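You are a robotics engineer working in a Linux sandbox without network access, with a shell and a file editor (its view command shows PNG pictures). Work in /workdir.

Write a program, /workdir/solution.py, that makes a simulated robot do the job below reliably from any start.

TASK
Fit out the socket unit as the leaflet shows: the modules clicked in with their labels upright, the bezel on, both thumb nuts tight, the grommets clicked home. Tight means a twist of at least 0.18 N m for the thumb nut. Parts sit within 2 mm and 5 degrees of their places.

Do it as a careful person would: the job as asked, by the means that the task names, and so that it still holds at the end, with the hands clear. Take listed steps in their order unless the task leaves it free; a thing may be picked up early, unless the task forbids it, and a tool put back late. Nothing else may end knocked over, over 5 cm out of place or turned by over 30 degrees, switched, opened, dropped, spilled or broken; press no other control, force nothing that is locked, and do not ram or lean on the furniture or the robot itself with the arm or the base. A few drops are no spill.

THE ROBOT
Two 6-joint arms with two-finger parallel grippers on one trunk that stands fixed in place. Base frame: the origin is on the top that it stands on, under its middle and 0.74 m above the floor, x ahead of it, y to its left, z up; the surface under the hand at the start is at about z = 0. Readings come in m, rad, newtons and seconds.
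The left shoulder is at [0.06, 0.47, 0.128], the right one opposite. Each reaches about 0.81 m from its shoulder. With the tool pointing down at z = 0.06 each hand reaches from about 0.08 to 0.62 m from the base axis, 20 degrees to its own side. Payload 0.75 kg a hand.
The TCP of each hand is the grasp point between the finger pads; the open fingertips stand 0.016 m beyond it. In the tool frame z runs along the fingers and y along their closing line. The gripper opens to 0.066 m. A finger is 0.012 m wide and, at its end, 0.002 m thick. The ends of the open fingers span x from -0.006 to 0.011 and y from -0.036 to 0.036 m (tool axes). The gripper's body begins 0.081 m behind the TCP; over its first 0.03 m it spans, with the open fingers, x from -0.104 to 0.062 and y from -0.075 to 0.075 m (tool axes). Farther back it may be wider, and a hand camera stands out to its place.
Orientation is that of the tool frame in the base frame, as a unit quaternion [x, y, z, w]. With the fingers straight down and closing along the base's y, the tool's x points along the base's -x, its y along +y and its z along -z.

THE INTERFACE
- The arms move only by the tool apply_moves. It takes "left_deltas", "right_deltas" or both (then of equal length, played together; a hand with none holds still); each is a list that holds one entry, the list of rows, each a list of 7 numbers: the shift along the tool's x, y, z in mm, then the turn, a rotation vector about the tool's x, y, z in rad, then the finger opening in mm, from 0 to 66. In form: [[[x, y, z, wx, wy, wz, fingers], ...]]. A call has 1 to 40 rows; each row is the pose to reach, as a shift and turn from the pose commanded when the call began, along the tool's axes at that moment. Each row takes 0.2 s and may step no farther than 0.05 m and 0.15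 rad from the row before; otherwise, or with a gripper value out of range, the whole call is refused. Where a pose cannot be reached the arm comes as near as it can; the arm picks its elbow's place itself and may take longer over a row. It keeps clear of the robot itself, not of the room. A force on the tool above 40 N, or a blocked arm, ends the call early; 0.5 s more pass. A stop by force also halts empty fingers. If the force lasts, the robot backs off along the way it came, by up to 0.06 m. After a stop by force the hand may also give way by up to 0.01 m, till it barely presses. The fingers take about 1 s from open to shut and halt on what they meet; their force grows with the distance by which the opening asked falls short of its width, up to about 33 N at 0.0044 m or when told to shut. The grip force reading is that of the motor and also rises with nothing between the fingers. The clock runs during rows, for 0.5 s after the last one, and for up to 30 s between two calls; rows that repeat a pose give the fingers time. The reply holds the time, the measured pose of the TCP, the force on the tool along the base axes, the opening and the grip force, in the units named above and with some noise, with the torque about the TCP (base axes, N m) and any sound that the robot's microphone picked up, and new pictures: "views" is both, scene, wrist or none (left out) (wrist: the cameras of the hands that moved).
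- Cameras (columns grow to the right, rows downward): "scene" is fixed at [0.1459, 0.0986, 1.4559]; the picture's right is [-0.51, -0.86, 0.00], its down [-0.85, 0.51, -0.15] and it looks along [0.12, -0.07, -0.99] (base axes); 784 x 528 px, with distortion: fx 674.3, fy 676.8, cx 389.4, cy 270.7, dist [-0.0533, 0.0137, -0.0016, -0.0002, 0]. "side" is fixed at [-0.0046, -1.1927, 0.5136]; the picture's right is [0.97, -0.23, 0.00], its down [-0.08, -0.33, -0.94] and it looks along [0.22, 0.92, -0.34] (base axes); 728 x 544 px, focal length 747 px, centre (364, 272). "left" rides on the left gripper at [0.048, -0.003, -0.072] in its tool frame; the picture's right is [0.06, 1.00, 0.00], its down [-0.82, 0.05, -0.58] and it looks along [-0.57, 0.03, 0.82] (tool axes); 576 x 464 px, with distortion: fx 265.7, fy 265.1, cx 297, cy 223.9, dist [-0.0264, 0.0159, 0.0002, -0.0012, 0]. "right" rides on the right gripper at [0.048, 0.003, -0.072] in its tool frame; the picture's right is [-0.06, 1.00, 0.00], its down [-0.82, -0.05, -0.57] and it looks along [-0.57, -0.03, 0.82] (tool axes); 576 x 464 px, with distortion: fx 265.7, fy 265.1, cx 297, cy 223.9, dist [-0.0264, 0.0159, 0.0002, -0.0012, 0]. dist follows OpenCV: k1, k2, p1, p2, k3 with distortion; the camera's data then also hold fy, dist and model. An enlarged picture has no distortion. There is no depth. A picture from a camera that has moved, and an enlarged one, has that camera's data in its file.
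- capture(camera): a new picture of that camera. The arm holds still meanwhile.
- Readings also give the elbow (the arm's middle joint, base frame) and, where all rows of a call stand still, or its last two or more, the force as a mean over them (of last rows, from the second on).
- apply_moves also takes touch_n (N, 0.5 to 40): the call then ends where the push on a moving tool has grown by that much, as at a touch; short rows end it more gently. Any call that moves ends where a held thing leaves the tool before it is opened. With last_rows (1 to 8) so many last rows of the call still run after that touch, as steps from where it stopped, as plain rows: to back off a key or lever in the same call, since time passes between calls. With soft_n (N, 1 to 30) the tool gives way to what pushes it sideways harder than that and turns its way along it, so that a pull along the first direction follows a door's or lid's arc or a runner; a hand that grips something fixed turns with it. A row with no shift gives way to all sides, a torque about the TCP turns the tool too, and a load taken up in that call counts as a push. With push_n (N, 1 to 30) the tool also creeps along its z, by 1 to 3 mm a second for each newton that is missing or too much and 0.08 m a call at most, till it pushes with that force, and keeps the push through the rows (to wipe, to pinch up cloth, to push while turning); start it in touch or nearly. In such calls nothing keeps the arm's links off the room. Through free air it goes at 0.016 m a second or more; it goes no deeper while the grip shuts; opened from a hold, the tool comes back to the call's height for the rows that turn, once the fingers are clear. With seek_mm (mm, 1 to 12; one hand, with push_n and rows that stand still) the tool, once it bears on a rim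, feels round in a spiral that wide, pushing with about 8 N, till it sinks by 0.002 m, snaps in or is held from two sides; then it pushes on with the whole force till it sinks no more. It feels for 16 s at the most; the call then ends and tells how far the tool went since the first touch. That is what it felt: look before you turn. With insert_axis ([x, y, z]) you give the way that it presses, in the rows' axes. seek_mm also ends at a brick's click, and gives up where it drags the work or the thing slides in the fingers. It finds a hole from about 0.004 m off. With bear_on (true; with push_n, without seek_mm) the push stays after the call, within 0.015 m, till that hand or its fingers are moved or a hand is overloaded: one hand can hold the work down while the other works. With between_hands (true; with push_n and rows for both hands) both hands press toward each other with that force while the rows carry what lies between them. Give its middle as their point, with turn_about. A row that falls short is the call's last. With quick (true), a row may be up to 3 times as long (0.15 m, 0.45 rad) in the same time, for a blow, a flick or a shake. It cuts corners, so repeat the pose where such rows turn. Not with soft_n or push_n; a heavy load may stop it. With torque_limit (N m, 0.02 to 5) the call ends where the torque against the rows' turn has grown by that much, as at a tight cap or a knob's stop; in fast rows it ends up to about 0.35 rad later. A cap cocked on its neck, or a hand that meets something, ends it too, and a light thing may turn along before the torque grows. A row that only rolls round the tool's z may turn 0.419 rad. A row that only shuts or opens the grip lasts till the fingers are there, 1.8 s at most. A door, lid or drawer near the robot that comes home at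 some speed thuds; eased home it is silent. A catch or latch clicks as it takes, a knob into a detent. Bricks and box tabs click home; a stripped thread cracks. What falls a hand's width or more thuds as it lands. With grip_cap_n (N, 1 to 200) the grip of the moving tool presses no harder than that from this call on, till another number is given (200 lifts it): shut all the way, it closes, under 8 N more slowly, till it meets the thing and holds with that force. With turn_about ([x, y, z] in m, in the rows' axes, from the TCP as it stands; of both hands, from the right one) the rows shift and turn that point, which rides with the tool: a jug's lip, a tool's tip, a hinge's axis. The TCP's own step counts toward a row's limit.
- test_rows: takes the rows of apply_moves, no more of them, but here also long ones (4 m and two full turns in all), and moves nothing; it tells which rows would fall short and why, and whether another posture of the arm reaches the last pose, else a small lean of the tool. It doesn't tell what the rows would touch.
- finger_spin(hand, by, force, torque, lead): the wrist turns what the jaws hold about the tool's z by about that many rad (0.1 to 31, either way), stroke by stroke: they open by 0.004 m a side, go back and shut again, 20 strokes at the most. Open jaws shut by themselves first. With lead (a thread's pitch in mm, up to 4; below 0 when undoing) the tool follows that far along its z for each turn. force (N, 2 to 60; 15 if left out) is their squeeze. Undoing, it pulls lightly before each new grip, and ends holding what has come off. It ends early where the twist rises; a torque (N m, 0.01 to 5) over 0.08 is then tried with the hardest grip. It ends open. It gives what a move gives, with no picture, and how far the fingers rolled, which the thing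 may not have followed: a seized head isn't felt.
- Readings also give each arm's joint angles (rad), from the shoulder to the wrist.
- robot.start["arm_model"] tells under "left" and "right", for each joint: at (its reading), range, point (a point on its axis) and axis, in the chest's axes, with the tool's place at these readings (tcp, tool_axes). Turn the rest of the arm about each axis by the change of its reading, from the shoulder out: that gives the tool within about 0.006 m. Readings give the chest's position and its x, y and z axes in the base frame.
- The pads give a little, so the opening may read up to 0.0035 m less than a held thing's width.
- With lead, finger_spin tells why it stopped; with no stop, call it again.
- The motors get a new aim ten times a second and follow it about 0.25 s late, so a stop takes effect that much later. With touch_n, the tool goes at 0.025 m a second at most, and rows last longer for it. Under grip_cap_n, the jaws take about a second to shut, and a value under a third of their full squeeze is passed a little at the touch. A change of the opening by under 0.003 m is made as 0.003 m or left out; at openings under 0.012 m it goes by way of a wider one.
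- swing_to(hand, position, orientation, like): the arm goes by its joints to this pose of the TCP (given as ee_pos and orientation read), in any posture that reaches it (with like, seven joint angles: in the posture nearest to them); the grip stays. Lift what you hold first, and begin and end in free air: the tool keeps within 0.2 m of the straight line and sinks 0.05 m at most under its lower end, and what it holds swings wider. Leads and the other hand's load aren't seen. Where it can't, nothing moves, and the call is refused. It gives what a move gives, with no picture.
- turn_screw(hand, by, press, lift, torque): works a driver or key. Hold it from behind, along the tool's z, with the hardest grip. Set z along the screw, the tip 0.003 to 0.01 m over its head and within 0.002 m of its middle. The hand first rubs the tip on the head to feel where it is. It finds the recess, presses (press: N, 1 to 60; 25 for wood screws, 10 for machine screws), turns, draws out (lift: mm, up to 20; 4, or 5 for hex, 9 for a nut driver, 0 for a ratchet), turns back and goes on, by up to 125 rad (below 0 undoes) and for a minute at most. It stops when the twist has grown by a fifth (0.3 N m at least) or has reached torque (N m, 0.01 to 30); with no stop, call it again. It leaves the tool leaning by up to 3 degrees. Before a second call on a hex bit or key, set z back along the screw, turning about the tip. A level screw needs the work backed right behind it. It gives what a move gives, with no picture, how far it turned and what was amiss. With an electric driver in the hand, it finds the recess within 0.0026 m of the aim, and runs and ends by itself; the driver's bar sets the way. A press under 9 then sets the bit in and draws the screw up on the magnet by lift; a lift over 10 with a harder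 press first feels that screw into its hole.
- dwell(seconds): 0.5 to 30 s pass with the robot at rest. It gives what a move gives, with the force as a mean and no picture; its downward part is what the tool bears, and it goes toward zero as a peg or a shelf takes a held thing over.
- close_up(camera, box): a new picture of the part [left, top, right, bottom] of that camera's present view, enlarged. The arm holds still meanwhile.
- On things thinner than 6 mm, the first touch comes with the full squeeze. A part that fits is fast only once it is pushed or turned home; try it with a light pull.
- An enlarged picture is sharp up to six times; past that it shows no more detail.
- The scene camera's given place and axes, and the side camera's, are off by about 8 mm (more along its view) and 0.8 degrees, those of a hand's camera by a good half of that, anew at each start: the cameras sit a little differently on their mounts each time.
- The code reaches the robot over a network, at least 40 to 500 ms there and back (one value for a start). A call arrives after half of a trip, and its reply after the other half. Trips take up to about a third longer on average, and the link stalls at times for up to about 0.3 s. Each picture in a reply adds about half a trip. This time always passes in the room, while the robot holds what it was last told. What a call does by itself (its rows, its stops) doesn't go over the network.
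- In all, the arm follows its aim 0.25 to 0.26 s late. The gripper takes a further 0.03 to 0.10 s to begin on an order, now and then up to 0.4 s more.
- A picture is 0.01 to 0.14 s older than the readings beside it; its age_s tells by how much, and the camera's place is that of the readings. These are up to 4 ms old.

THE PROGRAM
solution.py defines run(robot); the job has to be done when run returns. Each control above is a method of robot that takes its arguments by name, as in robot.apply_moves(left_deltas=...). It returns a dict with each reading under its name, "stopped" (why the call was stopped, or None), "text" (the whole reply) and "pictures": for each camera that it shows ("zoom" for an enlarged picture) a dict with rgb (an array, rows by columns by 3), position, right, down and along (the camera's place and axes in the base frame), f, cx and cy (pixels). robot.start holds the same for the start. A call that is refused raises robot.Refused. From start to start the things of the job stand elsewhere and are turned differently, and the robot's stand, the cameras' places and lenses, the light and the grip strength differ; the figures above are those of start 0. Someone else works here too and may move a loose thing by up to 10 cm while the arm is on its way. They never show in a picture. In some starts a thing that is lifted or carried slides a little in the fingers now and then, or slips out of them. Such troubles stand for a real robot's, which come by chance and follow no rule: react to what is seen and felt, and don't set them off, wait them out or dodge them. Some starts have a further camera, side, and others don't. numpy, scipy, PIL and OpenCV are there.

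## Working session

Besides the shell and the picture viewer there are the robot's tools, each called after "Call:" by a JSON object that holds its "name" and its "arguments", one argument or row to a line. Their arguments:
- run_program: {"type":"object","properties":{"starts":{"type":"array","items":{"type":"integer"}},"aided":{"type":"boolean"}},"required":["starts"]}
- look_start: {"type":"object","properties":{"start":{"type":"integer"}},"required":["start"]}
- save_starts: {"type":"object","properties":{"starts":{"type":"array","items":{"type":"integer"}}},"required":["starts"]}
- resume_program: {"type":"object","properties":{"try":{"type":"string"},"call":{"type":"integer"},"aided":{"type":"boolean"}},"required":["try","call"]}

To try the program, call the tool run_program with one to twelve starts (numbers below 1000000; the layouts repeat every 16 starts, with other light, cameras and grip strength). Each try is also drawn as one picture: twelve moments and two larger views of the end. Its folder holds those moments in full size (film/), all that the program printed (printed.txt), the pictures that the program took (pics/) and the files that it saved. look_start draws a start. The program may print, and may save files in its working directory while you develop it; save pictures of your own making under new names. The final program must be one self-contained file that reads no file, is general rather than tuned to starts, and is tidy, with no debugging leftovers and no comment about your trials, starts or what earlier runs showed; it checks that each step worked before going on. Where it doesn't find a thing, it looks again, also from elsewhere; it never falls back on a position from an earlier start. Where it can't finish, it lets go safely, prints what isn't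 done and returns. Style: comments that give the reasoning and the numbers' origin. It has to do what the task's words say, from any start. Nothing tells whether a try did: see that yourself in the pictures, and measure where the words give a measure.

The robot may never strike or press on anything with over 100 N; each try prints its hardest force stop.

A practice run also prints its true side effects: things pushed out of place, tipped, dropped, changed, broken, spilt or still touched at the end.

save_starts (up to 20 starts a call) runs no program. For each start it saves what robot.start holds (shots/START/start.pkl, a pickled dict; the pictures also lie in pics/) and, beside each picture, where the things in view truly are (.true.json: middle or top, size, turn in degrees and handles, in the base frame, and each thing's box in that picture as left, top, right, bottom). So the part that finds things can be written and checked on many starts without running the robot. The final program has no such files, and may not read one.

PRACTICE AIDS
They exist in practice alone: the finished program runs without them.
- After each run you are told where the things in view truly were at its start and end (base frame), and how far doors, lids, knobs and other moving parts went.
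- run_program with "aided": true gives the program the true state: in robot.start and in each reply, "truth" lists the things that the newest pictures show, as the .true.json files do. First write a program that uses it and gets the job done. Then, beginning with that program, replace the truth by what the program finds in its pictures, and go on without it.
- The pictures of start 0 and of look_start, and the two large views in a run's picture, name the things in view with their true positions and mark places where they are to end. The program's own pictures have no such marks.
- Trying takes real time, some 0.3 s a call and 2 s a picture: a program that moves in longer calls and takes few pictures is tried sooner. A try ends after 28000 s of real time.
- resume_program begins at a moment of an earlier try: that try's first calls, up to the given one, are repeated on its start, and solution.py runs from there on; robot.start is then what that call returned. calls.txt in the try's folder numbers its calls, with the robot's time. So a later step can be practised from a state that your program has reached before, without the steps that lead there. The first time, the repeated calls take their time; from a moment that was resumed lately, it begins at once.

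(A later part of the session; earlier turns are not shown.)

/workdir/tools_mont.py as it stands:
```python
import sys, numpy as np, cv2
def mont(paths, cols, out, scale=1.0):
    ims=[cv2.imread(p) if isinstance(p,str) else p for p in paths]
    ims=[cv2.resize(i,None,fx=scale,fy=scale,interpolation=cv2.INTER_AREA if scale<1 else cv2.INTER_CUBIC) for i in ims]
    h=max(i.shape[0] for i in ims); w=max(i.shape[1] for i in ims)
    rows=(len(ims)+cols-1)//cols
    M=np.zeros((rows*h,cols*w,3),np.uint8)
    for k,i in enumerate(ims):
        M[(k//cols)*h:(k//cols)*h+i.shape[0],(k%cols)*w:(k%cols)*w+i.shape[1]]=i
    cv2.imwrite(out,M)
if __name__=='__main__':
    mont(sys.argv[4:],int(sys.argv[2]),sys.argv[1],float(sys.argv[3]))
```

```bash
cd /workdir; cat src/h_plan.py src/f_cal.py; cat exp/devkit.py exp/full.py build.py
```

```text
# ---------------------------------------------------------------- which hand, which grasp, by which way

HOVER = 55 * MM             # over a grasp, so that the fingertips and their load pass over all loose parts
GAPE = 14 * MM              # how much wider than a part the fingers open round it
REGRASP = 3.0               # the cost of setting a part down to take it anew; an awkward grasp costs 1 to 2
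TIGHT = 8.0                 # the cost of a pose that doesn't keep the usual margins


def awkwardness(arm, relief, tools, opening):
    """A cost for each of some poses of the tool: infinite where the arm can't come down to it."""
    q = arm.joints(tools)
    costs = np.full(len(tools), np.inf)
    able = np.flatnonzero(reachable(arm, q) & reachable(arm, arm.joints(raised(tools, HOVER))))
    points, ranks = hand_points(round(min(opening, WIDE) / MM))
    for chunk in np.array_split(able, 1 + len(able) // 500):
        chunk = chunk[relief.spare(tools[chunk], points, 0) > 0]
        spare = relief.spare(tools[chunk], points, ranks)
        cramped = relief.spare(tools[chunk], points, ranks + 1) < np.minimum(spare, 0.01) - 0.014
        _, _, elbow, forearm, bend, roll = q[chunk].T
        costs[chunk] = (0.6 * (1 + tools[chunk, 2, 2]) + 0.8 * cramped + np.clip(0.5 - spare / 0.008, 0, 0.5)
                        + TIGHT * (spare < 0)
                        + 0.15 * forearm ** 2 + 0.02 * roll ** 2 + 2 * np.maximum(np.abs(roll) - 2.7, 0)
                        + 2 * np.maximum(0.9 - elbow, 0) + 2 * np.maximum(elbow - 2.7, 0)
                        + 2 * np.maximum(0.6 - bend, 0))
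    return costs


class Plan:
    """The cheapest way to bring a part to its seat, if need be by free spots where it is taken anew.

    A module that lies on its side has to be stood up in that way, and a part that the housing's
    nearer arm can't reach is passed on. Tables of costs run over poses, arms and grasps.
    """

    def __init__(self, bench, part):
        self.arms, self.part, self.kind = bench.arms, part, part.kind
        self.relief, self.housing = bench.relief(but=part), bench.housing.pose

    def costs(self, poses, grasps, same, gape=GAPE):
        """The table of costs, and for each entry which of the turns in `same` gives it."""
        tools = np.array(poses)[:, None, None] @ np.array(same)[:, None] @ np.array([g.pose for g in grasps])
        # The fingers close level, and the hand comes from at least 25 degrees above the table.
        fair = (np.abs(tools[..., 2, 1]) < 0.2) & (tools[..., 2, 2] < -0.42)
        widths = np.array([g.width for g in grasps])
        table = np.full((len(self.arms), *fair.shape), np.inf)
        for (arm, costs), width in itertools.product(zip(self.arms, table), set(widths)):
            chosen = fair & (widths == width)
            if chosen.any():
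                costs[chosen] = awkwardness(arm, self.relief, tools[chosen], width + gape)
        table += [grasp.endwise for grasp in grasps]
        return np.swapaxes(table.min(axis=2), 0, 1), np.swapaxes(table.argmin(axis=2), 0, 1)

    def seats(self):
        """While its face hasn't been read, a part may as well be the other way round."""
        same = self.kind.same
        return same if self.part.read or len(same) > 1 else [np.eye(4), turn(Z * np.pi)]

    def finishing(self, grasps):
        """The cost of fitting it from each grasp; it is let go before the fingers meet its neighbours."""
        lift = min(18 * MM, self.kind.entry - 5 * MM)
        costs, which = self.costs([raised(self.housing @ self.part.seat, lift)], grasps, self.seats(), 8 * MM)
        lean = np.abs([g.lean for g in grasps])
        return np.where(lean > (0 if self.kind is NUT else 32), np.inf, costs[0] + lean / 25), which[0]

    def spots(self, rests):
        """Poses on the table with free room round them."""
        size = norm((self.part.shape.corners - self.part.shape.middle)[:, :2]).max()
        places = np.array([shift(x, y, 0.01) for x in np.arange(0.1, 0.52, 0.05) for y in np.arange(-0.4, 0.41, 0.05)])
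        disc = np.vstack([drum(2 * size / MM * share, 0, 0)[:24] for share in (0.3, 0.6, 0.8, 1)])
        bases = np.min([norm(places[:, :2, 3] - arm.chain.shoulder[:2]) for arm in self.arms], axis=0)
        places = places[(self.relief.spare(places, disc, -1) > 0) & (bases > 0.24)]
        return [raised(place, -0.01) @ turn(Z * angle * DEG) @ rest for place in places for rest in rests
                for angle in range(0, 1 if self.kind.period == 1 and abs(rest[2, 2]) > 0.9 else 360, 30)]

    def outlooks(self):
        """Ever fuller answers to what is left to pay from each grasp and from each spot."""
        held = self.finishing(self.kind.grasps)[0]
        yield held, [], np.zeros(0)
        for rests in (self.kind.rests[:1], self.kind.rests):
            spots = self.spots(rests)
            if spots:
                costs = self.costs(spots, self.kind.grasps, self.kind.same)[0]
                # The arms are best known near the housing, and the way on from there is short.
                costs += 1.5 * norm(np.array(spots)[:, :2, 3] - self.housing[:2, 3])[:, None, None]
                for _ in range(3):
                    lying = REGRASP + (costs + held).min(axis=(1, 2))
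                    held = np.minimum(held, (costs + lying[:, None, None]).min(axis=0))
                yield held, spots, lying

    def taking(self):
        """The arm, the grasp, and the tool's pose in the part's frame, with which to take the part."""
        pose, grasps = self.kind.rested(self.part.pose), self.kind.grasps
        costs, which = (table[0] for table in self.costs([pose], grasps, self.kind.same))
        for (held, _, _), good in zip(self.outlooks(), (REGRASP, 2 * REGRASP, 1e3)):
            total = costs + held + [[self.part.tried[arm, grasp] for grasp in grasps] for arm in self.arms]
            for a, g in zip(*np.unravel_index(np.argsort(total, axis=None)[:40], total.shape)):
                way = self.kind.same[which[a, g]] @ grasps[g].pose
                if total[a, g] < good and self.arms[a].allows(raised(pose @ way, -3 * MM), grasps[g].width + GAPE):
                    return self.arms[a], grasps[g], way
        raise Mishap(f"no way was found to take the {self.part.name} to its place")

    def bringing(self, arm):
        """Where the arm is to bring what it holds: a turn of its seat, or else None and a spot.

        Where nothing else will do, the spot is the one from which it was taken.
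        """
        grasp, a = copy.copy(arm.grasp), self.arms.index(arm)
        grasp.pose = inv(arm.hold)
        direct, which = (table[a, 0] for table in self.finishing([grasp]))
        direct = direct if self.part.read else np.inf
        for _, spots, lying in self.outlooks() if direct > REGRASP else ():
            if spots:
                # The hold as seen may be some millimetres deeper than the one planned.
                above = raised(np.array(spots), 4 * MM)
                costs, turns = (table[:, a, 0] for table in self.costs(above, [grasp], self.kind.same))
                k = (costs + lying).argmin()
                if costs[k] + lying[k] < direct:
                    return None, spots[k] @ self.kind.same[turns[k]]
                if direct < np.inf:
                    break
        return (self.kind.same[which], None) if direct < np.inf else (None, self.part.pose)


# ---------------------------------------------------------------- room to move

# The robot's own stand, measured in its pictures: the foot and the leaning pole, and the arms' bases.
STAND = ([drum(102, 0, 38), drum(74, 0, 95, -8)]
         + [drum(46, 0, z + 40, -0.36 * (z - 50), sides=12) for z in range(90, 500, 20)]
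         + [prism for y in (-470, 470)
            for prism in (drum(205, 0, 20, 60, y), drum(135, 0, 85, 60, y), drum(110, 0, 180, 60, y))])


class Relief:
    """How high a point has to be, over each millimetre of the table, to keep clear of all obstacles."""
    MARGINS = (2, 3, 7, 12, 24)     # mm: at a pinch; for fingertips, fingers, the hand's body; with room to spare
    CORNER, SIZE = np.array([-400, -800]), (1300, 1600)

    def __init__(self, prisms, left, right):
        self.maps = np.empty((len(self.MARGINS), *self.SIZE), np.int16)
        prisms = sorted((p / MM for p in prisms), key=lambda p: p[:, 2].max())
        for heights, margin in zip(self.maps, self.MARGINS):
            heights[:] = min(margin, 9)
            for prism in prisms:
                foot = cv2.convexHull(np.round(prism[:, :2] - self.CORNER)[:, ::-1].astype(np.int32))
                top = int(prism[:, 2].max()) + margin
                cv2.fillConvexPoly(heights, foot, top)
                cv2.polylines(heights, [foot], True, top, 2 * margin)
        self.maps[:, :, :int(right / MM) - self.CORNER[1]] = 2000
        self.maps[:, :, int(left / MM) - self.CORNER[1]:] = 2000

    def spare(self, poses, points, ranks):
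        """For each pose, the least height (m) to spare under points that ride with it."""
        world = (np.float32(poses[:, :3, :3] / MM) @ np.float32(points.T)) + np.float32(poses[:, :3, 3:] / MM)
        row, column = (np.clip(world[:, k] - self.CORNER[k] + 0.5, 0, self.SIZE[k] - 1).astype(np.int32)
                       for k in (0, 1))
        return (world[:, 2] - self.maps[ranks, row, column]).min(axis=1) * MM


@functools.cache
def hand_points(opening):
    """Points all over the hand (opening in mm), and which of the margins each has to keep."""
    fingers = []
    for prism in finger_prisms(opening * MM):
        base, tip = prism[4:8], prism[8:]
        for share in (0, 0.08, 0.18, 0.3, 0.45, 0.6, 0.8, 1):
            ring = tip + (base - tip) * share
            fingers += [*ring, *(ring + np.roll(ring, 1, axis=0)) / 2]
    body = np.vstack([outline(prism, 18 * MM) for prism in HAND_BODY[:3]] + [HAND_BODY[3]])
    body = body[(body[:, 2] > -0.1) | (np.abs(body[:, 0]) > 0.03) | (np.abs(body[:, 1]) > 0.07)]
    points = np.vstack([fingers, body])
    return points, 1 + np.digitize(-points[:, 2], (0.0, 0.055))


def reachable(arm, q):
    """Whether joint angles keep clear of the limits, of a stretched elbow and of a straight wrist."""
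    low, high = arm.chain.limits.T
    return (((q > low + 0.05) & (q < high - 0.05)).all(axis=-1)
            & (q[..., 2] > 0.5) & (q[..., 2] < 2.98) & (q[..., 4] > 0.3) & (np.abs(q[..., 3]) < 2.0))


# ---------------------------------------------------------------- calibration

# What the robot's description leads one to expect of six joint offsets and of the camera's mount.
USUAL_ERRORS = np.array([.02, .007, .007, .05, .04, .06, .004, .004, .006, .007, .007, .007])


def viewpoints(arm, housing, relief, count):
    """Postures from which pictures of the housing tell the most about the arm's errors."""
    random = np.random.default_rng(0)
    poses = []
    for _ in range(2500):
        R = turn(np.r_[random.normal(0, 0.35, 2), 0]) @ turn(Z * random.uniform(-np.pi, np.pi)) @ DOWN
        # The fingers hide the picture's lower part, so the housing is put above its middle.
        sight = np.array([random.uniform(-0.35, -0.1), random.uniform(-0.3, 0.3), 1]) * random.uniform(0.2, 0.27)
        if -(R[:3, :3] @ sight)[2] > 0.82 * norm(sight):        # from lower down, bevels falsify its edges
            poses.append(shift(housing[:3, 3] - R[:3, :3] @ (arm.mount[:3, 3] + sight)) @ R)
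    poses = np.array(poses)
    q = arm.joints(poses)
    q = q[reachable(arm, q) & (np.abs(q[:, 3]) < 1.3) & (relief.spare(poses, hand_points(66)[0], -1) > 0.02)]
    T, points, axes = arm.chain.forward(q)
    # How the housing seems to move with each error, in units of what a picture resolves.
    eye, axes_of_tool = (T @ arm.mount)[:, None, :3, 3], np.swapaxes(T[:, :3, :3], 1, 2)
    effects = np.concatenate([np.concatenate(pair, axis=2) for pair in (
        (np.cross(axes, housing[:3, 3] - points), axes), (axes_of_tool, 0 * axes_of_tool),
        (np.cross(axes_of_tool, housing[:3, 3] - eye), axes_of_tool))], axis=1)
    effects = np.concatenate([effects * USUAL_ERRORS[:, None], np.tile(0.03 * np.eye(6)[[0, 1, 5]], (len(q), 1, 1))], axis=1)
    effects /= (4e-4, 4e-4, 6e-4, 5e-3, 5e-3, 2e-3)
    gains, known, chosen = effects @ np.swapaxes(effects, 1, 2), np.eye(15), []
    for _ in range(count):
        worth = np.linalg.slogdet(known + gains)[1]
        worth[chosen] = 0
        chosen.append(int(worth.argmax()))
        known = known + gains[chosen[-1]]
    return sorted(q[chosen], key=lambda joints: joints[5])


def sight_housing(view, shape, housing, sure):
    """The housing in a hand's picture; before any calibration it may seem 50 mm and 8 degrees off."""
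    turns, radius = ((-2, 0, 2), 0.025) if sure else (np.arange(-12, 13, 2), 0.07)
    found = search(view, shape, [housing @ turn(Z * a * DEG) for a in turns], radius, scale=700)
    fits = []
    for _, T in found[:1 if sure else 3]:
        # The bays' edges lie close together, so the coarse rounds start from several distances.
        for depth in (0,) if sure else (-0.012, 0, 0.012):
            start = shift(depth * view.pose[:3, 2]) @ T
            fits.append(refine([view], shape, start, doubt([10] * 3, [4] * 3),
                               widths=np.array([4, 3, 2, 1.2, 0.6, 0.3, 0.2]) * MM))
    return max(fits, key=lambda fit: fit.support, default=Fit(housing))


def solve_calibration(sightings, housing):
    """Joint offsets and camera mounts under which all sightings agree on one level housing.

    sightings holds, for each arm, a list of views with the housing's fit in the camera's frame.
    Gives the housing's pose, and for each arm how badly each sighting agrees (1 is usual).
    """
    arms = [arm for arm in sightings if sightings[arm]]
    floor = doubt([0.3] * 3, [0.12] * 3)
    weights = {arm: np.array([np.linalg.cholesky(np.linalg.inv(np.linalg.inv(fit.information) + floor)).T
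                              for _, fit in sightings[arm]]) for arm in arms}

    def unpack(x):
        return nudge(housing, np.r_[x[:2], 0, 0, 0, x[2]]), x[3:].reshape(-1, 12)

    def misses(arm, error, pose):
        q = np.array([view.q for view, _ in sightings[arm]])
        seen = np.array([fit.pose for _, fit in sightings[arm]])
        found = arm.chain.pose(q + error[:6]) @ nudge(arm.given_mount, error[6:]) @ seen
        turns = Rotation.from_matrix(found[:, :3, :3] @ pose[:3, :3].T).as_rotvec()
        return np.einsum("nij,nj->ni", weights[arm], np.c_[found[:, :3, 3] - pose[:3, 3], turns])

    def residual(x):
        pose, errors = unpack(x)
        return np.concatenate([x[:3] / (0.02, 0.02, 0.03), (errors / USUAL_ERRORS).ravel(),
                               *(misses(arm, error, pose).ravel() for arm, error in zip(arms, errors))])

    pose, errors = unpack(least_squares(residual, 3 + 12 * len(arms), rounds=6))
    for arm, error in zip(arms, errors):
        arm.offsets, arm.mount = error[:6], nudge(arm.given_mount, error[6:])
    return pose, {arm: norm(misses(arm, error, pose)) / np.sqrt(6) for arm, error in zip(arms, errors)}


# ================================================================ development only
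import threading, os, sys, time, pickle
np.set_printoptions(precision=2, suppress=True, linewidth=200)
def watchdog(sec):
    def f():
        threading.Event().wait(sec); print('WATCHDOG', flush=True); os._exit(3)
    threading.Thread(target=f, daemon=True).start()
class Spy:
    """Logs every call."""
    def __init__(s, robot):
        s._r = robot; s.first = s.start = robot.start; s.before = 0; s.Refused = robot.Refused; s.log = []; s.truth = {}; s.note(robot.start); s.t0=time.time(); s.spent={}
    def note(s, r):
        for t in r.get('truth') or []: s.truth.setdefault(t['name'], []); 
        names = {t['name'] for t in r.get('truth') or []}
        s.latest = r.get('truth') or getattr(s, 'latest', [])
    def __getattr__(s, name):
        f = getattr(s._r, name)
        def call(**k):
            t = time.time(); r = f(**k); s.note(r); dt=time.time()-t
            a=s.spent.setdefault(name,[0,0.]); a[0]+=1; a[1]+=dt
            s.log.append((name, k, {a: b for a, b in r.items() if a not in ('pictures',)}, dt)); return r
        return call
def brief(r):
    keep=[l for l in r['text'].split('\n') if not re.match(r'(left|right)[_ ]|chest|t:',l)]
    return ' / '.join(keep)[:600]
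def truth_pose_errors(b, truth):
    out=[]
    for th in b.loose():
        if th.pose is None: out.append(th.name[:8]+':LOST'); continue
        w=th.name.split(); key=w[1] if w[0] in('first','second','blue','yellow') else w[0]
        c=[t for t in truth if key in t['name'] and t['name']!='bezel rest']
        d=min((norm(np.array(t['centre'][:2])-th.middle()[:2]) for t in c),default=-1e-3)
        out.append('%.0f'%(d*1000))
    return ' '.join(out)
def keep(b,name='state.pkl'):
    d=dict(arms=[dict((k,v) for k,v in a.__dict__.items() if k in('offsets','mount','given_mount','learnt','aim','asked','gains','hold','adrift'))|dict(load=a.load and a.load.name,grasp=a.load and a.load.kind.grasps.index(a.grasp)) for a in b.arms],
           scene=(b.scene.fix,b.scene.gains),things=[dict((k,v) for k,v in t.__dict__.items() if k not in('kind','shape','tried')) for t in [b.housing]+b.parts],
           scenery=[([LEAFLET,CARTON,REST].index(t.kind),t.pose) for t in b.scenery],start=dict(b.robot.first),calls=len(b.robot.log)+b.robot.before)
    pickle.dump(d,open(name,'wb'))
def revive(robot,path,cls):
    d=pickle.load(open(path,'rb')); now=robot.start; robot.start=robot.first=d['start']; robot.before=d['calls']; b=cls(robot)
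    for t,v in zip([b.housing]+b.parts,d['things']): t.__dict__.update(v)
    r=robot.dwell(seconds=.5) if hasattr(robot,'_r') else None
    for a,v in zip(b.arms,d['arms']):
        a.__dict__.update(v); a.load=next((p for p in b.parts if p.name==v['load']),None)
        if a.load: a.grasp=a.load.kind.grasps[v.get('grasp') or 0]
        if r: a.read(r)
        if a.asked>1: a.asked*=MM
    b.scene.fix,b.scene.gains=d['scene']
    for k,p in d['scenery']: t=Thing('scenery',[LEAFLET,CARTON,REST][k]); t.pose=p; b.scenery.append(t)
    b.housing.shape=b.assembly()
    return b

DBG=dict(n=0,on=True,loud=False)
def snap(view,shape,T,label,others=(),size=320):
    DBG['n']+=1
    v=view.around(carry(T,shape.middle),norm(shape.corners-shape.middle).max()+.005,1e9); sc=size/max(v.rgb.shape)
    im=cv2.resize((255*(v.rgb[...,::-1]/255.)**.7).astype('u1'),None,fx=sc,fy=sc,interpolation=cv2.INTER_AREA if sc<1 else cv2.INTER_CUBIC)
    for u in v.project(carry(T,shape.points[v.shows(shape,T,shape.points,others)])): cv2.circle(im,tuple(np.round(((u+.5)*sc-.5)*8).astype(int).tolist()),7,(0,0,255),-1,cv2.LINE_AA,3)
    cv2.putText(im,'%d %s'%(DBG['n'],label),(2,14),0,.45,(255,255,255)); cv2.imwrite('dbg%03d.jpg'%DBG['n'],im)
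_refine,_fit_near=refine,fit_near
def refine(views,shape,T,doubt,expected=None,others=(),*a,**k):
    fit=_refine(views,shape,T,doubt,expected,others,*a,**k); who=sys._getframe(1).f_code.co_name
    if who not in('fit_near','sight_housing','survey','track','<genexpr>','<listcomp>') and DBG['on']:
        snap(views[0],shape,fit.pose,'%s %.2f'%(who,fit.support),others)
        if DBG['loud']: print('   ',DBG['n'],who,'%.2f'%fit.support,gap(T,fit.pose)*np.r_[[1000]*3,[57.3]*3])
    return fit
_track=track
def track(view,shape,T,doubt,others=(),starts=()):
    fit=_track(view,shape,T,doubt,others,starts); who=sys._getframe(1).f_code.co_name
    if DBG['on']: snap(view,shape,fit.pose,'%s %.2f'%(who,fit.support),others)
    if DBG['loud']: print('   ',DBG['n'],who,'%.2f'%fit.support,gap(T,fit.pose)*np.r_[[1000]*3,[57.3]*3])
    return fit
def fit_near(view,thing,poses,radius,others):
    r=_fit_near(view,thing,poses,radius,others); who=sys._getframe(1).f_code.co_name
    if who not in('undisturbed','<genexpr>','spot') or (who=='undisturbed' and r[0]<SURE):
        snap(view,thing.shape,r[1],'%s %.2f'%(who,r[0]),others)
        if DBG['loud']: print('   ',DBG['n'],who,thing.name,'%.2f'%r[0],gap(thing.pose,r[1])*np.r_[[1000]*3,[57.3]*3])
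    return r
def sound(r):
    return ' '.join(l for l in r['text'].split('\n') if not re.match(r'(left|right)[_ ]|chest|t:|truth|picture',l))[:300]

_out=[]
def P(*a):
    if not _out: _out.append(open('out.txt','w'))
    print(*[round(x,4) if isinstance(x,float) else x for x in a],file=_out[0],flush=True)
def print(*a,_p=print,**k):
    if 'file' in k or not DBG.get('quiet'): return _p(*a,**k)
    P(*a)
_run=run
_fit=Fitter.fit
_survey=Fitter.survey
def stamp(b): return 'call %d t=%.0f wall=%.0f cpu=%.0f'%(len(b.robot.log)+b.robot.before,max(a.reply['t'] for a in b.arms),time.time()-b.robot.t0,time.process_time())
def survey(b):
    _survey(b); P('== survey',stamp(b),[[round(float(m),1) for m in v] for v in b.misses.values()],[t.name for t in b.loose() if t.pose is None],len(b.scenery)); keep(b,'state_s.pkl')
def fit(b,part):
    _fit(b,part); P('==',part.name,part.fitted,stamp(b)); keep(b,'state%d.pkl'%b.parts.index(part))
Fitter.survey,Fitter.fit=survey,fit
def print(*a,_p=print,**k):
    if 'file' not in k and not str(a[0]).startswith(' '): DBG['quiet']=False; _p(*a,flush=True); DBG['quiet']=True
    return _p(*a,**k)
def run(robot):
    watchdog(5400); robot=Spy(robot); DBG['quiet']=DBG['loud']=True
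    try: _run(robot)
    finally: pickle.dump(robot.log,open('log.pkl','wb'))
import glob,sys
src=''.join(open(f).read() for f in sorted(glob.glob('/workdir/src/[a-y]_*.py')))
for f in sys.argv[1:]: src+=open(f).read()
compile(src,'solution.py','exec'); open('/workdir/solution.py','w').write(src); print(len(src.split('\n')),'lines')
```

```bash
cd /workdir; ls runs/035_start74 | head -30; grep -v "^   \(lower\|lined\|press\|proud\|in \)" runs/035_start74/out.txt | cut -c1-200 | tail -60
```

```text
calls.txt
dbg001.jpg
dbg002.jpg
dbg003.jpg
dbg004.jpg
dbg005.jpg
dbg006.jpg
dbg007.jpg
dbg008.jpg
dbg009.jpg
dbg010.jpg
dbg011.jpg
dbg012.jpg
dbg013.jpg
dbg014.jpg
dbg015.jpg
dbg016.jpg
dbg017.jpg
dbg018.jpg
dbg019.jpg
dbg020.jpg
dbg021.jpg
dbg022.jpg
dbg023.jpg
dbg024.jpg
dbg025.jpg
dbg026.jpg
dbg027.jpg
dbg028.jpg
dbg029.jpg
    83 sight 0.67 [ 0.3  -0.03 -1.06 -0.16 -0.32 -0.04]
    84 inspect 0.74 [-0.05 -0.13  0.18 -0.08 -0.1  -0.12]
    85 sight 0.66 [ 0.06  0.1  -0.46 -0.05 -0.04 -0.02]
    86 inspect 0.60 [ 0.02 -0.18  0.2  -0.11  0.2  -0.01]
    87 measure_housing housing 0.75 [0.28 0.32 0.88 0.76 0.04 0.36]
    88 proud 0.40 [ 1.87  4.53  8.98 -1.44 -0.34 -0.11]
    89 proud 0.57 [ 0.28 -0.31  7.62  0.33  0.43  0.27]
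    90 proud 0.81 [ 0.26 -0.44  1.43  0.77 -0.11  0.25]
== laptop module True call 396 t=744 wall=440 cpu=73
    91 measure video module 0.74 [0.27 0.79 1.52 0.11 0.12 0.07]
    92 measure video module 0.47 [ -2.76 -22.24  20.96  86.91  -3.92  -0.3 ]
   grip 0.0407 0.0415
    93 inspect 0.80 [ 0.33  0.41  0.17 -0.29 -0.08  0.04]
video module left 0 -122 0 [0.36 0.22 0.01]
    94 inspect 0.80 [-0.08  0.09 -0.02  0.01  0.07  0.18]
   set down [ 0.68  0.13  1.2  -1.23 -4.79 -5.64] [-1.  -1.1 10.1]
    95 undisturbed blue network module 0.60 [-0.12  0.25 -0.01 -0.3  -0.04 -0.42]
    96 measure video module 0.17 [22.61 20.75  6.3  -0.05  0.    7.12]
    97 measure video module 0.17 [14.9  13.37  2.83 44.58 77.97  5.56]
Trying anew: the video module isn't where it was.
    98 undisturbed blue network module 0.60 [-0.1   0.25 -0.   -0.29 -0.03 -0.42]
    99 measure video module 0.15 [  0.63   6.33 -14.23   0.24   0.03   0.28]
    100 measure video module 0.20 [ -3.01  -3.99   7.88  74.52 -44.51   0.03]
Trying anew: the video module isn't where it was.
    101 undisturbed blue network module 0.60 [-0.09  0.29 -0.01 -0.3  -0.03 -0.48]
    102 measure video module 0.16 [  1.5    5.06 -14.6    0.08  -0.05   0.69]
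    103 measure video module 0.20 [ -3.44  -3.94   8.01  74.61 -44.42   0.2 ]
Trying anew: the video module isn't where it was.
    104 measure video module 0.19 [  1.7    3.4  -16.37   0.1    0.07   0.16]
    105 measure video module 0.20 [ -3.44  -4.56   7.25  74.56 -44.41   0.11]
Trying anew: the video module isn't where it was.
    106 undisturbed blue network module 0.59 [-0.13  0.25 -0.   -0.3  -0.03 -0.44]
    107 measure video module 0.19 [  1.74   3.42 -16.23  -0.01   0.03   0.64]
    108 measure video module 0.19 [  8.04   6.07  25.78  74.76 -44.38   0.42]
Trying anew: the video module isn't where it was.
    109 undisturbed blue network module 0.60 [-0.09  0.31 -0.   -0.3  -0.03 -0.44]
    110 measure video module 0.18 [  1.71   3.77 -15.82   0.12   0.08  -0.42]
    111 measure video module 0.21 [16.05 15.09  5.07 52.39 73.12 -2.5 ]
Trying anew: the video module isn't where it was.
    112 measure video module 0.61 [ 0.15  0.45  0.5  -0.2   0.2   0.32]
    113 measure video module 0.38 [  0.97  -0.15  16.89  74.65 -44.55   0.25]
   grip 0.0437 0.0448
    114 inspect 0.79 [ 0.19 -0.1   0.43  0.07  0.42 -0.19]
video module left 0 -90 0 [0.27 0.24 0.01]
    115 inspect 0.79 [ 0.05  0.1   0.08 -0.98 -0.59 -0.28]
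   set down [ 0.47  0.06  0.2  -2.68 -2.58  0.04] [-0.9  1.9 16.9]
    116 undisturbed blue network module 0.60 [-0.1   0.28 -0.01 -0.3  -0.03 -0.73]
    117 measure video module 0.48 [-1.25 -0.26 -0.56 -0.09 -0.12  0.12]
    118 measure video module 0.39 [-22.03  12.72 -16.93  46.42  80.85   0.11]
Trying anew: the video module isn't where it was.
    119 undisturbed blue network module 0.60 [-0.07  0.25 -0.01 -0.3  -0.03 -0.5 ]
    120 measure video module 0.60 [ 0.35 -0.03 -0.2  -0.28 -0.19  0.04]
    121 measure video module 0.54 [-18.74  10.46 -29.47  47.02  82.63   0.32]
   grip 0.0437 0.0448
    122 inspect 0.82 [-0.22  0.25  0.93  0.41  0.4   0.75]
video module left 0 -57 0 [0.3  0.2  0.04]
    123 inspect 0.83 [ 0.18  0.31 -0.01  0.04 -0.07  0.4 ]
   set down [ 0.61  0.47  1.53 -0.    0.31  2.68] [ 6.  -2.4 11.1]
== video module False call 528 t=1034 wall=602 cpu=111
Not done: video module, blue network module, yellow network module, audio module, bezel, first thumb nut, second thumb nut, first grommet, second grommet.
```

```bash
cd /workdir; R=runs/035_start74; python tools_mont.py tmp/m.png 4 1 $R/dbg091.jpg $R/dbg094.jpg $R/dbg096.jpg $R/dbg099.jpg $R/dbg104.jpg $R/dbg110.jpg $R/dbg112.jpg $R/dbg114.jpg $R/dbg117.jpg $R/dbg120.jpg $R/dbg122.jpg $R/dbg123.jpg
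```

```text
(no output)
```

View /workdir/tmp/m.png

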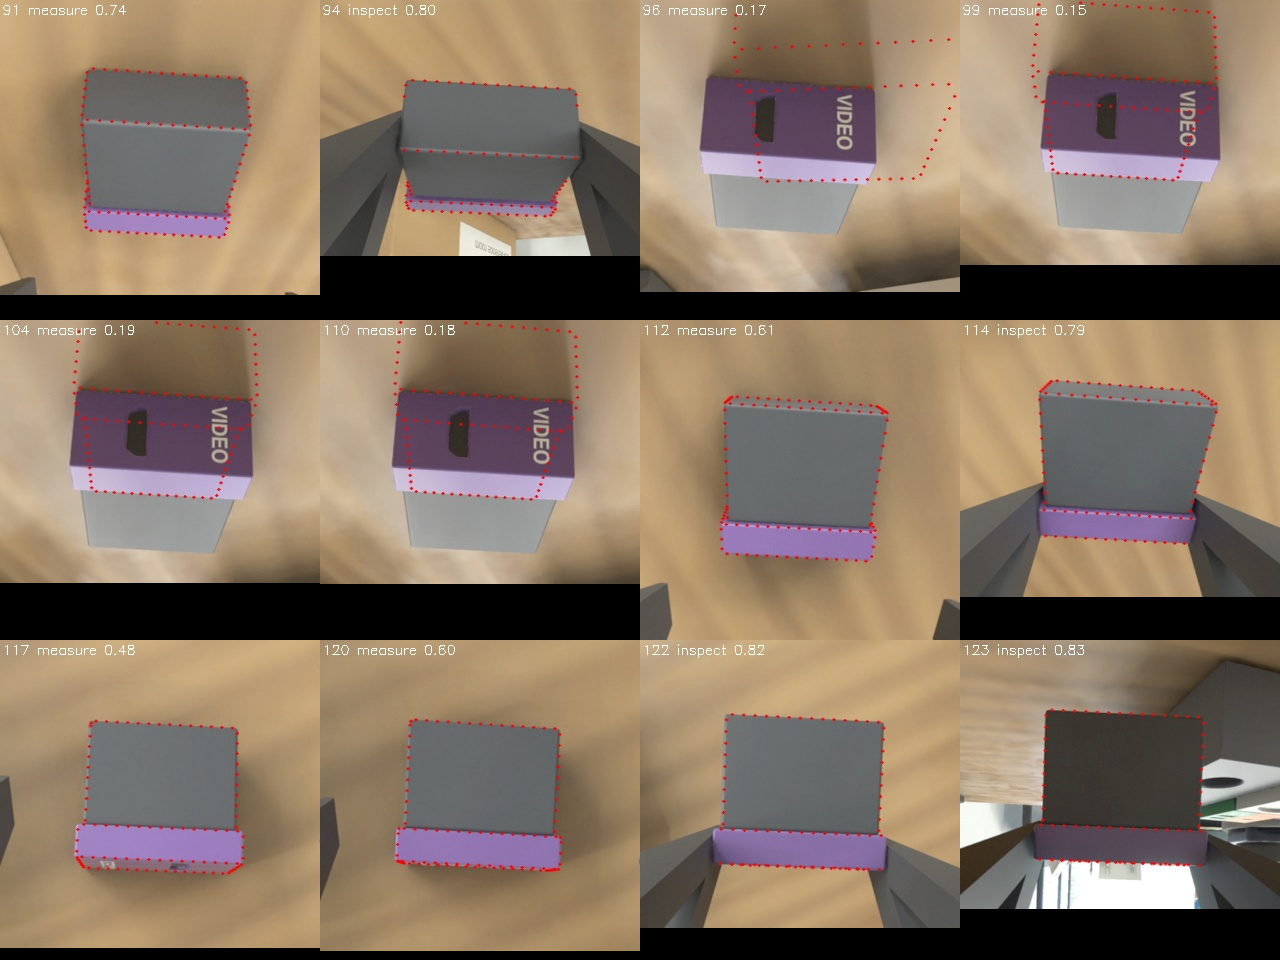

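```bash
cd /workdir; cat tmp/rv.py; cat tmp/cal2.py | head -30; ls runs/035_start74/pics | sed -n '1,10p;100,104p'; ls runs/035_start74/pics | wc -l
```

```text
exec(open('dev.py').read()); exec(open('exp/devkit.py').read().split('DBG=dict')[0])
class Dummy: pass
def load(path): 
    r=Dummy(); r.start=None; return revive(r,path,Fitter)
def picture(run,n):
    f=glob.glob('%s/pics/%03d_*.png'%(run,n))[0]; d=json.load(open(f[:-4]+'.json')); d['rgb']=cv2.imread(f)[...,::-1].copy(); return d
exec(open('tmp/rv.py').read())
def pic(run,n):
    f=glob.glob('%s/pics/%03d_*.png'%(run,n))[0]; d=json.load(open(f[:-4]+'.json')); d['rgb']=cv2.imread(f)[...,::-1].copy(); return d
for run in sys.argv[1:]:
    run='runs/'+run; b=load(run+'/state_s.pkl'); log=pickle.load(open(run+'/log.pkl','rb'))
    files=sorted(glob.glob(run+'/pics/*.json')); files=[f for f in files if '/000_' not in f and 'true' not in f]
    calls=[(n,k['camera']) for n,(name,k,r,dt) in enumerate(log) if name in('capture','close_up')]
    assert len(files)==len(calls),(len(files),len(calls))
    S={a:[] for a in b.arms}; H=b.housing.pose
    for a in b.arms:
        m,o=a.mount,a.offsets; a.read(b.robot.first); a.offsets=0*o; a.given_mount=a.mount=inv(a.pose)@given_pose(a.first); a.fingers=sight_fingers(a); a.mount,a.offsets=m,o
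    for f,(n,cam) in zip(files,calls):
        if cam=='scene': continue
        a=b.arms[cam=='right']; a.read(log[n-1][2])
        if len(S[a])==9: continue
        v=a.view(pic(run,int(os.path.basename(f)[:3]))); fit=sight_housing(v,HOUSING.shape,H,True); fit.pose=inv(v.pose)@fit.pose; S[a].append((v,fit))
    truth=[t for t in b.robot.first['truth'] if 'housing' in t['name']][0]['centre']
    for use in (0,1):
        for a in b.arms: a.sup=getattr(a,'sup',a.fingers.support); a.fingers.support=a.sup*use
        P_,m=solve_calibration(S,H); S2={a:[s for s,x in zip(S[a],m[a]) if x<2.5] for a in S}; P_,m=solve_calibration(S2,P_)
        print(run,use,(P_[:2,3]-truth[:2])*1000)
        for a in b.arms: print('   ','%.2f'%a.sup,np.array(m[a]),a.offsets*1000,(carry(a.given_mount@inv(a.mount),TIPS)-carry(a.fingers.pose,TIPS))*1000)
000_left.json
000_left.png
000_right.json
000_right.png
000_scene.json
000_scene.png
000_side.json
000_side.png
003_scene.json
003_scene.png
155_zoom.png
160_left.json
160_left.png
163_zoom.json
163_zoom.png
310
```

```bash
cd /workdir; grep -v "^   \(lined\|press\|proud\)" runs/035_start62/out.txt | cut -c1-170 | sed -n '/== switch/,$p' | head -170
```

```text
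== switch module True call 244 t=436 wall=299 cpu=54
    43 measure charging module 0.15 [-1.6   0.08 -1.34  0.2  -0.27  0.25]
    44 measure charging module 0.14 [ -4.13  -7.19  18.17  76.14 -42.6   10.26]
Trying anew: the charging module isn't where it was.
    45 measure charging module 0.17 [-1.61  0.44 -1.31  0.2  -0.29  0.17]
    46 measure charging module 0.15 [ -4.23  -6.52  18.07  76.07 -42.72  10.17]
Trying anew: the charging module isn't where it was.
    47 measure charging module 0.23 [  2.99   2.98 -20.02   0.21  -0.38   0.37]
    48 measure charging module 0.18 [ 22.79 -10.98   9.1   93.79  19.21 -61.78]
Trying anew: the charging module isn't where it was.
    49 measure charging module 0.59 [ 1.08 -0.82 -2.23  0.23 -0.38  0.06]
    50 measure charging module 0.55 [ -14.49  -18.83  -17.55   75.88  105.93 -123.93]
    51 measure charging module 0.24 [-2.77  1.27  1.12  0.04  0.08  0.15]
    52 measure charging module 0.15 [ -9.95  -1.9   17.55  70.45 -50.44   0.13]
Trying anew: the charging module isn't where it was.
    53 measure charging module 0.64 [ 1.03 -1.08 -2.39  0.25 -0.36  0.01]
    54 measure charging module 0.62 [ -11.85  -21.65  -19.17   75.65  105.63 -124.15]
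    55 measure charging module 0.67 [ 0.05  0.82  0.52 -0.07  0.08 -0.17]
    56 measure charging module 0.55 [ -12.17  -16.23  -28.1    75.33  104.65 -125.57]
   grip 0.0439 0.0448
    57 inspect 0.76 [ 0.56 -0.05 -1.47 -0.1  -0.49  0.29]
charging module right 0 -57 0 [ 0.1  -0.2   0.04]
    58 inspect 0.85 [ 2.07  1.51  0.71 -1.64  2.86 -0.18]
   set down [ 0.85  0.22 -1.02  4.06  4.86 -0.19] [3.4 4.3 9.7]
    59 measure charging module 0.71 [ 2.17  1.26 -0.04  0.14 -0.05  0.06]
    60 measure charging module 0.44 [  11.08  -14.87  -13.3   -63.4   105.   -129.48]
   face charging module 4.9476 3.9749
    61 measure charging module 0.62 [-1.57 -0.23 -0.76  0.03 -0.24  0.04]
    62 measure charging module 0.41 [ -27.71   -8.75  -33.75 -108.08  -50.82  125.14]
   face charging module 4.2937 4.979
   grip 0.0439 0.0448
    63 inspect 0.83 [-0.49  0.56  0.94  0.39 -0.19 -0.16]
charging module right 0 12 1 None
    64 inspect 0.73 [ 0.11 -0.01 -0.24 -0.2   0.21  0.04]
    65 measure_housing housing 0.73 [ 0.06 -0.7  -0.25  0.21 -0.12  0.11]
    66 inspect 0.81 [-0.08 -0.05  0.13  0.02 -0.2  -0.12]
    67 sight 0.72 [ 0.22 -0.05 -0.45 -0.03 -0.12  0.05]
    68 inspect 0.80 [-0.    0.09 -0.12 -0.08  0.26  0.18]
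    69 sight 0.73 [-0.   -0.07 -0.25 -0.01  0.07 -0.11]
   lower 0.022 [ 0.17  0.52 27.65  7.09 -2.65  1.14] [-0.7 -4.7  9.5]
   seek [-0.33  0.38 10.31] [0.2 5.  2.2] the right tool went since the first touch: [-0.0003, 0.0002, -0.0172] stops so far: 1, the hardest at 41 N stopped in row 2 (rig
    70 inspect 0.65 [-0.05 -0.07  0.01  0.36 -0.29 -0.16]
   in 10.5813
    71 measure_housing housing 0.82 [-0.31  0.75  1.56 -0.01  0.35 -0.05]
    72 proud 0.50 [ 0.09  1.57 11.78 -8.91 -0.52  0.3 ]
    73 proud 0.51 [ 0.04  0.61  5.37 -5.12 -0.92  0.03]
    74 proud 0.77 [ 0.05 -0.23 -0.59  0.77 -0.37 -0.22]
   lower 0.0074 [  0.36  -1.16  10.04 -14.03   2.39   0.3 ] [ 1.1 -1.1 14.2]
== charging module True call 375 t=720 wall=427 cpu=76
    75 measure laptop module 0.75 [ 1.   -1.01 -2.84  0.01  0.28 -0.14]
    76 measure laptop module 0.49 [  0.06   0.02  15.79  14.13 -85.85  -1.45]
   grip 0.0 0.0448
Trying anew: the fingers missed the laptop module.
    77 measure laptop module 0.68 [-0.52  0.46 -2.72 -0.1   0.01  0.21]
    78 measure laptop module 0.48 [ -0.72  10.99 -11.47  88.68  14.25   4.3 ]
   grip 0.0439 0.0448
    79 inspect 0.77 [-0.46  0.66  1.04  0.53 -0.14 -0.02]
laptop module right 0 -90 1 [ 0.14 -0.18  0.01]
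    80 inspect 0.81 [ 0.13  0.08 -0.26 -0.63 -0.23  0.01]
   set down [ 0.14  0.73 -1.65  0.77 -2.18  1.  ] [-1.2 -0.6  9.7]
    81 measure laptop module 0.75 [-1.39  1.17 -1.81  0.08 -0.02  0.04]
    82 measure laptop module 0.51 [  13.44  -23.36   -8.67   65.25 -113.04  123.77]
   grip 0.0439 0.0448
    83 inspect 0.83 [ 2.06 -3.28  2.69  9.99  6.13  0.35]
laptop module left 0 -48 1 [0.35 0.15 0.04]
    84 inspect 0.80 [ 0.24  0.05  0.29 -0.17 -0.08 -0.02]
   set down [ 0.7   0.06 -3.85 -1.24 -2.92 -1.96] [ 1.8 -2.5  3.8]
    85 measure laptop module 0.70 [ 3.5  -7.99 -1.15 -0.02 -0.06  0.18]
    86 measure laptop module 0.44 [ -13.67  -16.2   -14.26 -107.74  -60.94  130.39]
   face laptop module 5.3651 3.9981
    87 measure laptop module 0.76 [ 0.2   0.29 -0.09  0.05  0.   -0.  ]
    88 measure laptop module 0.42 [-17.47 -10.63  -8.61  48.49 -72.32   6.06]
   face laptop module 3.9328 5.3053
   grip 0.0439 0.0448
    89 inspect 0.80 [-0.52  0.91  0.22 -0.29  0.15 -0.05]
laptop module left 0 0 0 None
    90 inspect 0.69 [-0.   -0.11  0.21  0.44  0.09 -0.15]
    91 measure_housing housing 0.82 [-0.14 -0.01 -0.08 -0.03 -0.04  0.12]
    92 inspect 0.77 [ 0.15 -0.09 -0.19  0.12  0.24  0.06]
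    93 sight 0.61 [ 0.32  0.11 -0.39 -0.12 -0.18 -0.12]
    94 inspect 0.75 [ 0.    0.03  0.05  0.15 -0.15  0.01]
    95 sight 0.61 [ 0.1  -0.06 -0.45  0.09  0.04  0.09]
   lower 0.022 [ 0.25 -0.23 22.31 -2.25 -3.45 -1.56] [-0.8 -0.9  2.8]
   lower 0.011 [ 0.28 -0.11 12.52  0.62 -0.29 -3.41] [0.5 0.1 7.9]
    96 inspect 0.61 [-0.02  0.03 -0.06 -1.56 -0.06  0.17]
   in 12.4998
    97 measure_housing housing 0.82 [-0.13 -0.17  1.38 -0.19  0.1  -0.03]
    98 proud 0.43 [0.75 3.16 8.42 0.72 1.1  0.85]
    99 proud 0.80 [ 0.19  0.31  6.46  0.23  0.22 -0.21]
    100 proud 0.81 [ 0.18  0.31  0.46  0.21  0.02 -0.16]
   lower 0.0085 [ 0.57 -0.63 10.98  0.06  1.73 -0.36] [-0.6  1.4 10.5]
== laptop module True call 484 t=909 wall=531 cpu=95
    101 measure video module 0.82 [ 1.38 -0.05 -1.67  0.05  0.09  0.13]
   grip 0.0439 0.0448
    102 inspect 0.80 [-0.83 -0.18  0.03 -0.31  2.2  -0.15]
video module left 0 -90 0 [0.31 0.28 0.01]
    103 inspect 0.80 [ 0.03  0.28  0.58 -2.6  -0.69 -0.35]
   set down [ 0.68  0.07 -1.31  1.3  -0.36  3.69] [-0.9  1.5 14.5]
    104 measure video module 0.72 [-0.61  0.45 -1.6  -0.21 -0.01  0.26]
    105 measure video module 0.50 [-12.15  21.81 -16.95  80.63  47.02  -0.16]
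   grip 0.0439 0.0448
    106 inspect 0.82 [ 0.49 -0.03  0.25 -0.29  0.25  0.  ]
video module left 0 -48 0 [0.35 0.15 0.04]
    107 inspect 0.82 [ 0.4  -0.38  0.21 -0.33  0.22  0.48]
   set down [-0.09  0.1  -1.13  3.42  0.23  2.05] [-0.6  0.4  8.2]
    108 measure video module 0.70 [-0.16 -0.96 -0.99  0.04  0.03 -0.04]
    109 measure video module 0.41 [ -19.17    0.53  -13.16 -123.86    0.51  130.3 ]
   face video module 4.9181 4.0191
    110 measure video module 0.70 [ 0.22 -0.22 -0.02  0.02 -0.06 -0.04]
    111 measure video module 0.41 [-18.97   1.4  -12.05  -0.45 -87.18  -0.17]
   face video module 4.0448 4.9475
   grip 0.0439 0.0448
    112 inspect 0.78 [ 0.09 -0.61  0.36 -0.03  0.36  0.3 ]
video module left 0 0 0 None
    113 inspect 0.68 [ -0.29   3.55   1.93 -22.34   0.83   0.03]
    114 measure_housing housing 0.68 [-0.15  0.17 -0.61  0.32  0.    0.08]
    115 inspect 0.74 [ 0.67 -0.02 -0.47 -0.07  0.21  0.  ]
    116 sight 0.61 [-0.02  0.14 -0.84 -0.03 -0.13 -0.19]
    117 inspect 0.75 [-0.02  0.01  0.05  0.01  0.21  0.01]
    118 sight 0.62 [-0.15 -0.06  0.05 -0.   -0.06 -0.02]
    119 inspect 0.75 [-0.01 -0.08  0.13 -0.07  0.3   0.19]
    120 sight 0.62 [ 0.04  0.21  0.08 -0.07 -0.01  0.09]
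    121 inspect 0.75 [ 0.    0.    0.05 -0.01  0.24  0.02]
    122 sight 0.63 [ 0.05  0.04 -0.1   0.04  0.   -0.08]
   lower 0.022 [ -0.13  -5.75  32.63 -41.25  -0.36  -4.27] [ -0.9 -18.6  28.9]
   seek [  0.79 -10.97  28.69] [1.7 4.4 6.9] the left tool went since the first touch: [0.0006, -0.0049, -0.0036] stops so far: 1, the hardest at 41 N
Trying anew: the video module met the rim of its place.
video module left 0 0 0 None
    123 inspect 0.66 [ 0.23 -1.14 -0.6  -0.84  0.35  0.24]
    124 measure_housing housing 0.82 [-0.38  5.39  0.59  0.1   0.04  0.1 ]
    125 inspect 0.75 [ 0.4  -0.06 -0.17 -0.03 -0.29  0.14]
    126 sight 0.62 [ 0.19  0.1  -0.28 -0.04 -0.04 -0.18]
    127 inspect 0.77 [-0.81 -0.03  0.91 -0.03 -0.06  0.01]
    128 sight 0.65 [-0.13  0.06 -0.43 -0.07  0.02  0.11]
   lower 0.022 [ -0.26  -6.63  30.12 -40.83  -0.22  -6.01] [ -1.7 -16.1  26.9]
   seek [  0.97 -11.46  25.47] [ 0.9 -9.5 11.2] the left tool went since the first touch: [0.0008, -0.0045, -0.0042] stops so far: 1, the hardest at 41 N
   lower 0.0156 [  0.03  -4.59  26.18 -46.67  -7.62   0.94] [  1.1 -18.8  18.9]
    129 inspect 0.84 [ 0.17 -2.48 -6.76 -1.38  0.09  0.16]
   in 19.6947
    130 measure_housing housing 0.79 [-0.29  5.4   1.01 -0.11 -0.14  0.17]
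    131 proud 0.27 [ 1.03 -2.49 -3.07 -0.74  0.02 -2.57]
    132 proud 0.31 [ 1.12 -0.75 -8.28 -0.58  0.   -2.62]
    133 proud 0.38 [  1.11   0.32 -13.79  -0.54  -0.12  -2.11]
    134 measure_housing housing 0.77 [-0.46 -0.09 -0.06  0.08  0.16  0.05]
    135 proud 0.39 [ 1.06  0.01 -2.55  0.07 -0.04  0.15]
    136 proud 0.47 [ 0.92 -2.32 -6.94  0.35 -0.18 -0.09]
    137 proud 0.46 [ 1.42 -2.14 -7.49 -2.37 -0.12 -0.74]
    138 measure_housing housing 0.79 [ 0.19 -0.01  0.05  0.01  0.02 -0.13]
    139 proud 0.48 [ 0.85 -2.58 -1.56 -0.06 -1.36 -1.21]
    140 proud 0.43 [ 0.88 -2.07 -6.02  0.11  0.58 -0.04]
    141 proud 0.53 [  1.43  -3.74 -13.91   0.09   0.12  -2.05]
Trying anew: the left arm was stopped: stopped in row 1 (left hand): the force on the tool passed its limit at 43 N (the readings are from after the stop); the commanded 
    142 measure_housing housing 0.70 [ 0.28 -2.02 -1.    0.86 -0.51  0.14]
    143 proud 0.39 [ 0.71  0.87 -1.34 -0.22 -0.23  0.38]
    144 proud 0.42 [ 0.51 -1.48 -5.08  0.11 -1.91 -2.13]
    145 proud 0.57 [  0.98  -4.01 -12.6    1.23  -0.33  -1.52]
    146 measure_housing housing 0.68 [-0.11  7.21  0.94 -1.21  0.3  -0.12]
    147 proud 0.76 [ 0.78 -0.41 -2.77 -0.09 -0.95 -0.59]
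    148 proud 0.76 [ 0.78 -0.4  -7.73 -0.09 -0.94 -0.6 ]
    149 proud 0.55 [  0.95  -3.95 -17.46  21.73  -1.97   0.29]
    150 measure_housing housing 0.71 [-0.26 -4.92  0.36  0.44  0.29  0.08]
    151 proud 0.73 [ 1.19  3.   -3.87  0.07 -0.58 -0.77]
    152 proud 0.30 [ 1.41  0.45 -6.33 -0.13  0.26 -0.82]
    153 proud 0.22 [ 2.51 -0.24 -1.05 -0.6  -0.28  0.01]
   lower -0.0069 [  0.1    3.51 -13.7   14.55   2.5    0.14] [ 0.3 -2.2  3.2]
    154 measure_housing housing 0.73 [-0.2   1.91 -0.24 -0.11 -0.13 -0.33]
    155 proud 0.74 [ 1.63  0.76 -3.04 -0.1   0.3  -0.16]
    156 proud 0.33 [ 2.21 -0.35 -5.73  0.14 -2.57 -6.16]
    157 proud 0.36 [ 2.23  0.8  -7.34 -1.61  1.85  1.44]
    158 measure_housing housing 0.72 [ 0.01 -0.1  -0.02  0.01 -0.01 -0.09]
```

```bash
cd /workdir; R=runs/035_start62; python tools_mont.py tmp/m.png 4 1 $R/dbg043.jpg $R/dbg075.jpg $R/dbg112.jpg $R/dbg113.jpg $R/dbg114.jpg $R/dbg121.jpg $R/dbg122.jpg $R/dbg124.jpg $R/dbg129.jpg $R/dbg130.jpg $R/dbg133.jpg $R/dbg147.jpg; ls $R/film
```

```text
00_0s.png
01_87s.png
02_201s.png
03_347s.png
04_561s.png
05_645s.png
06_755s.png
07_907s.png
08_1111s.png
09_1253s.png
10_1440s.png
11_1672s.png
```

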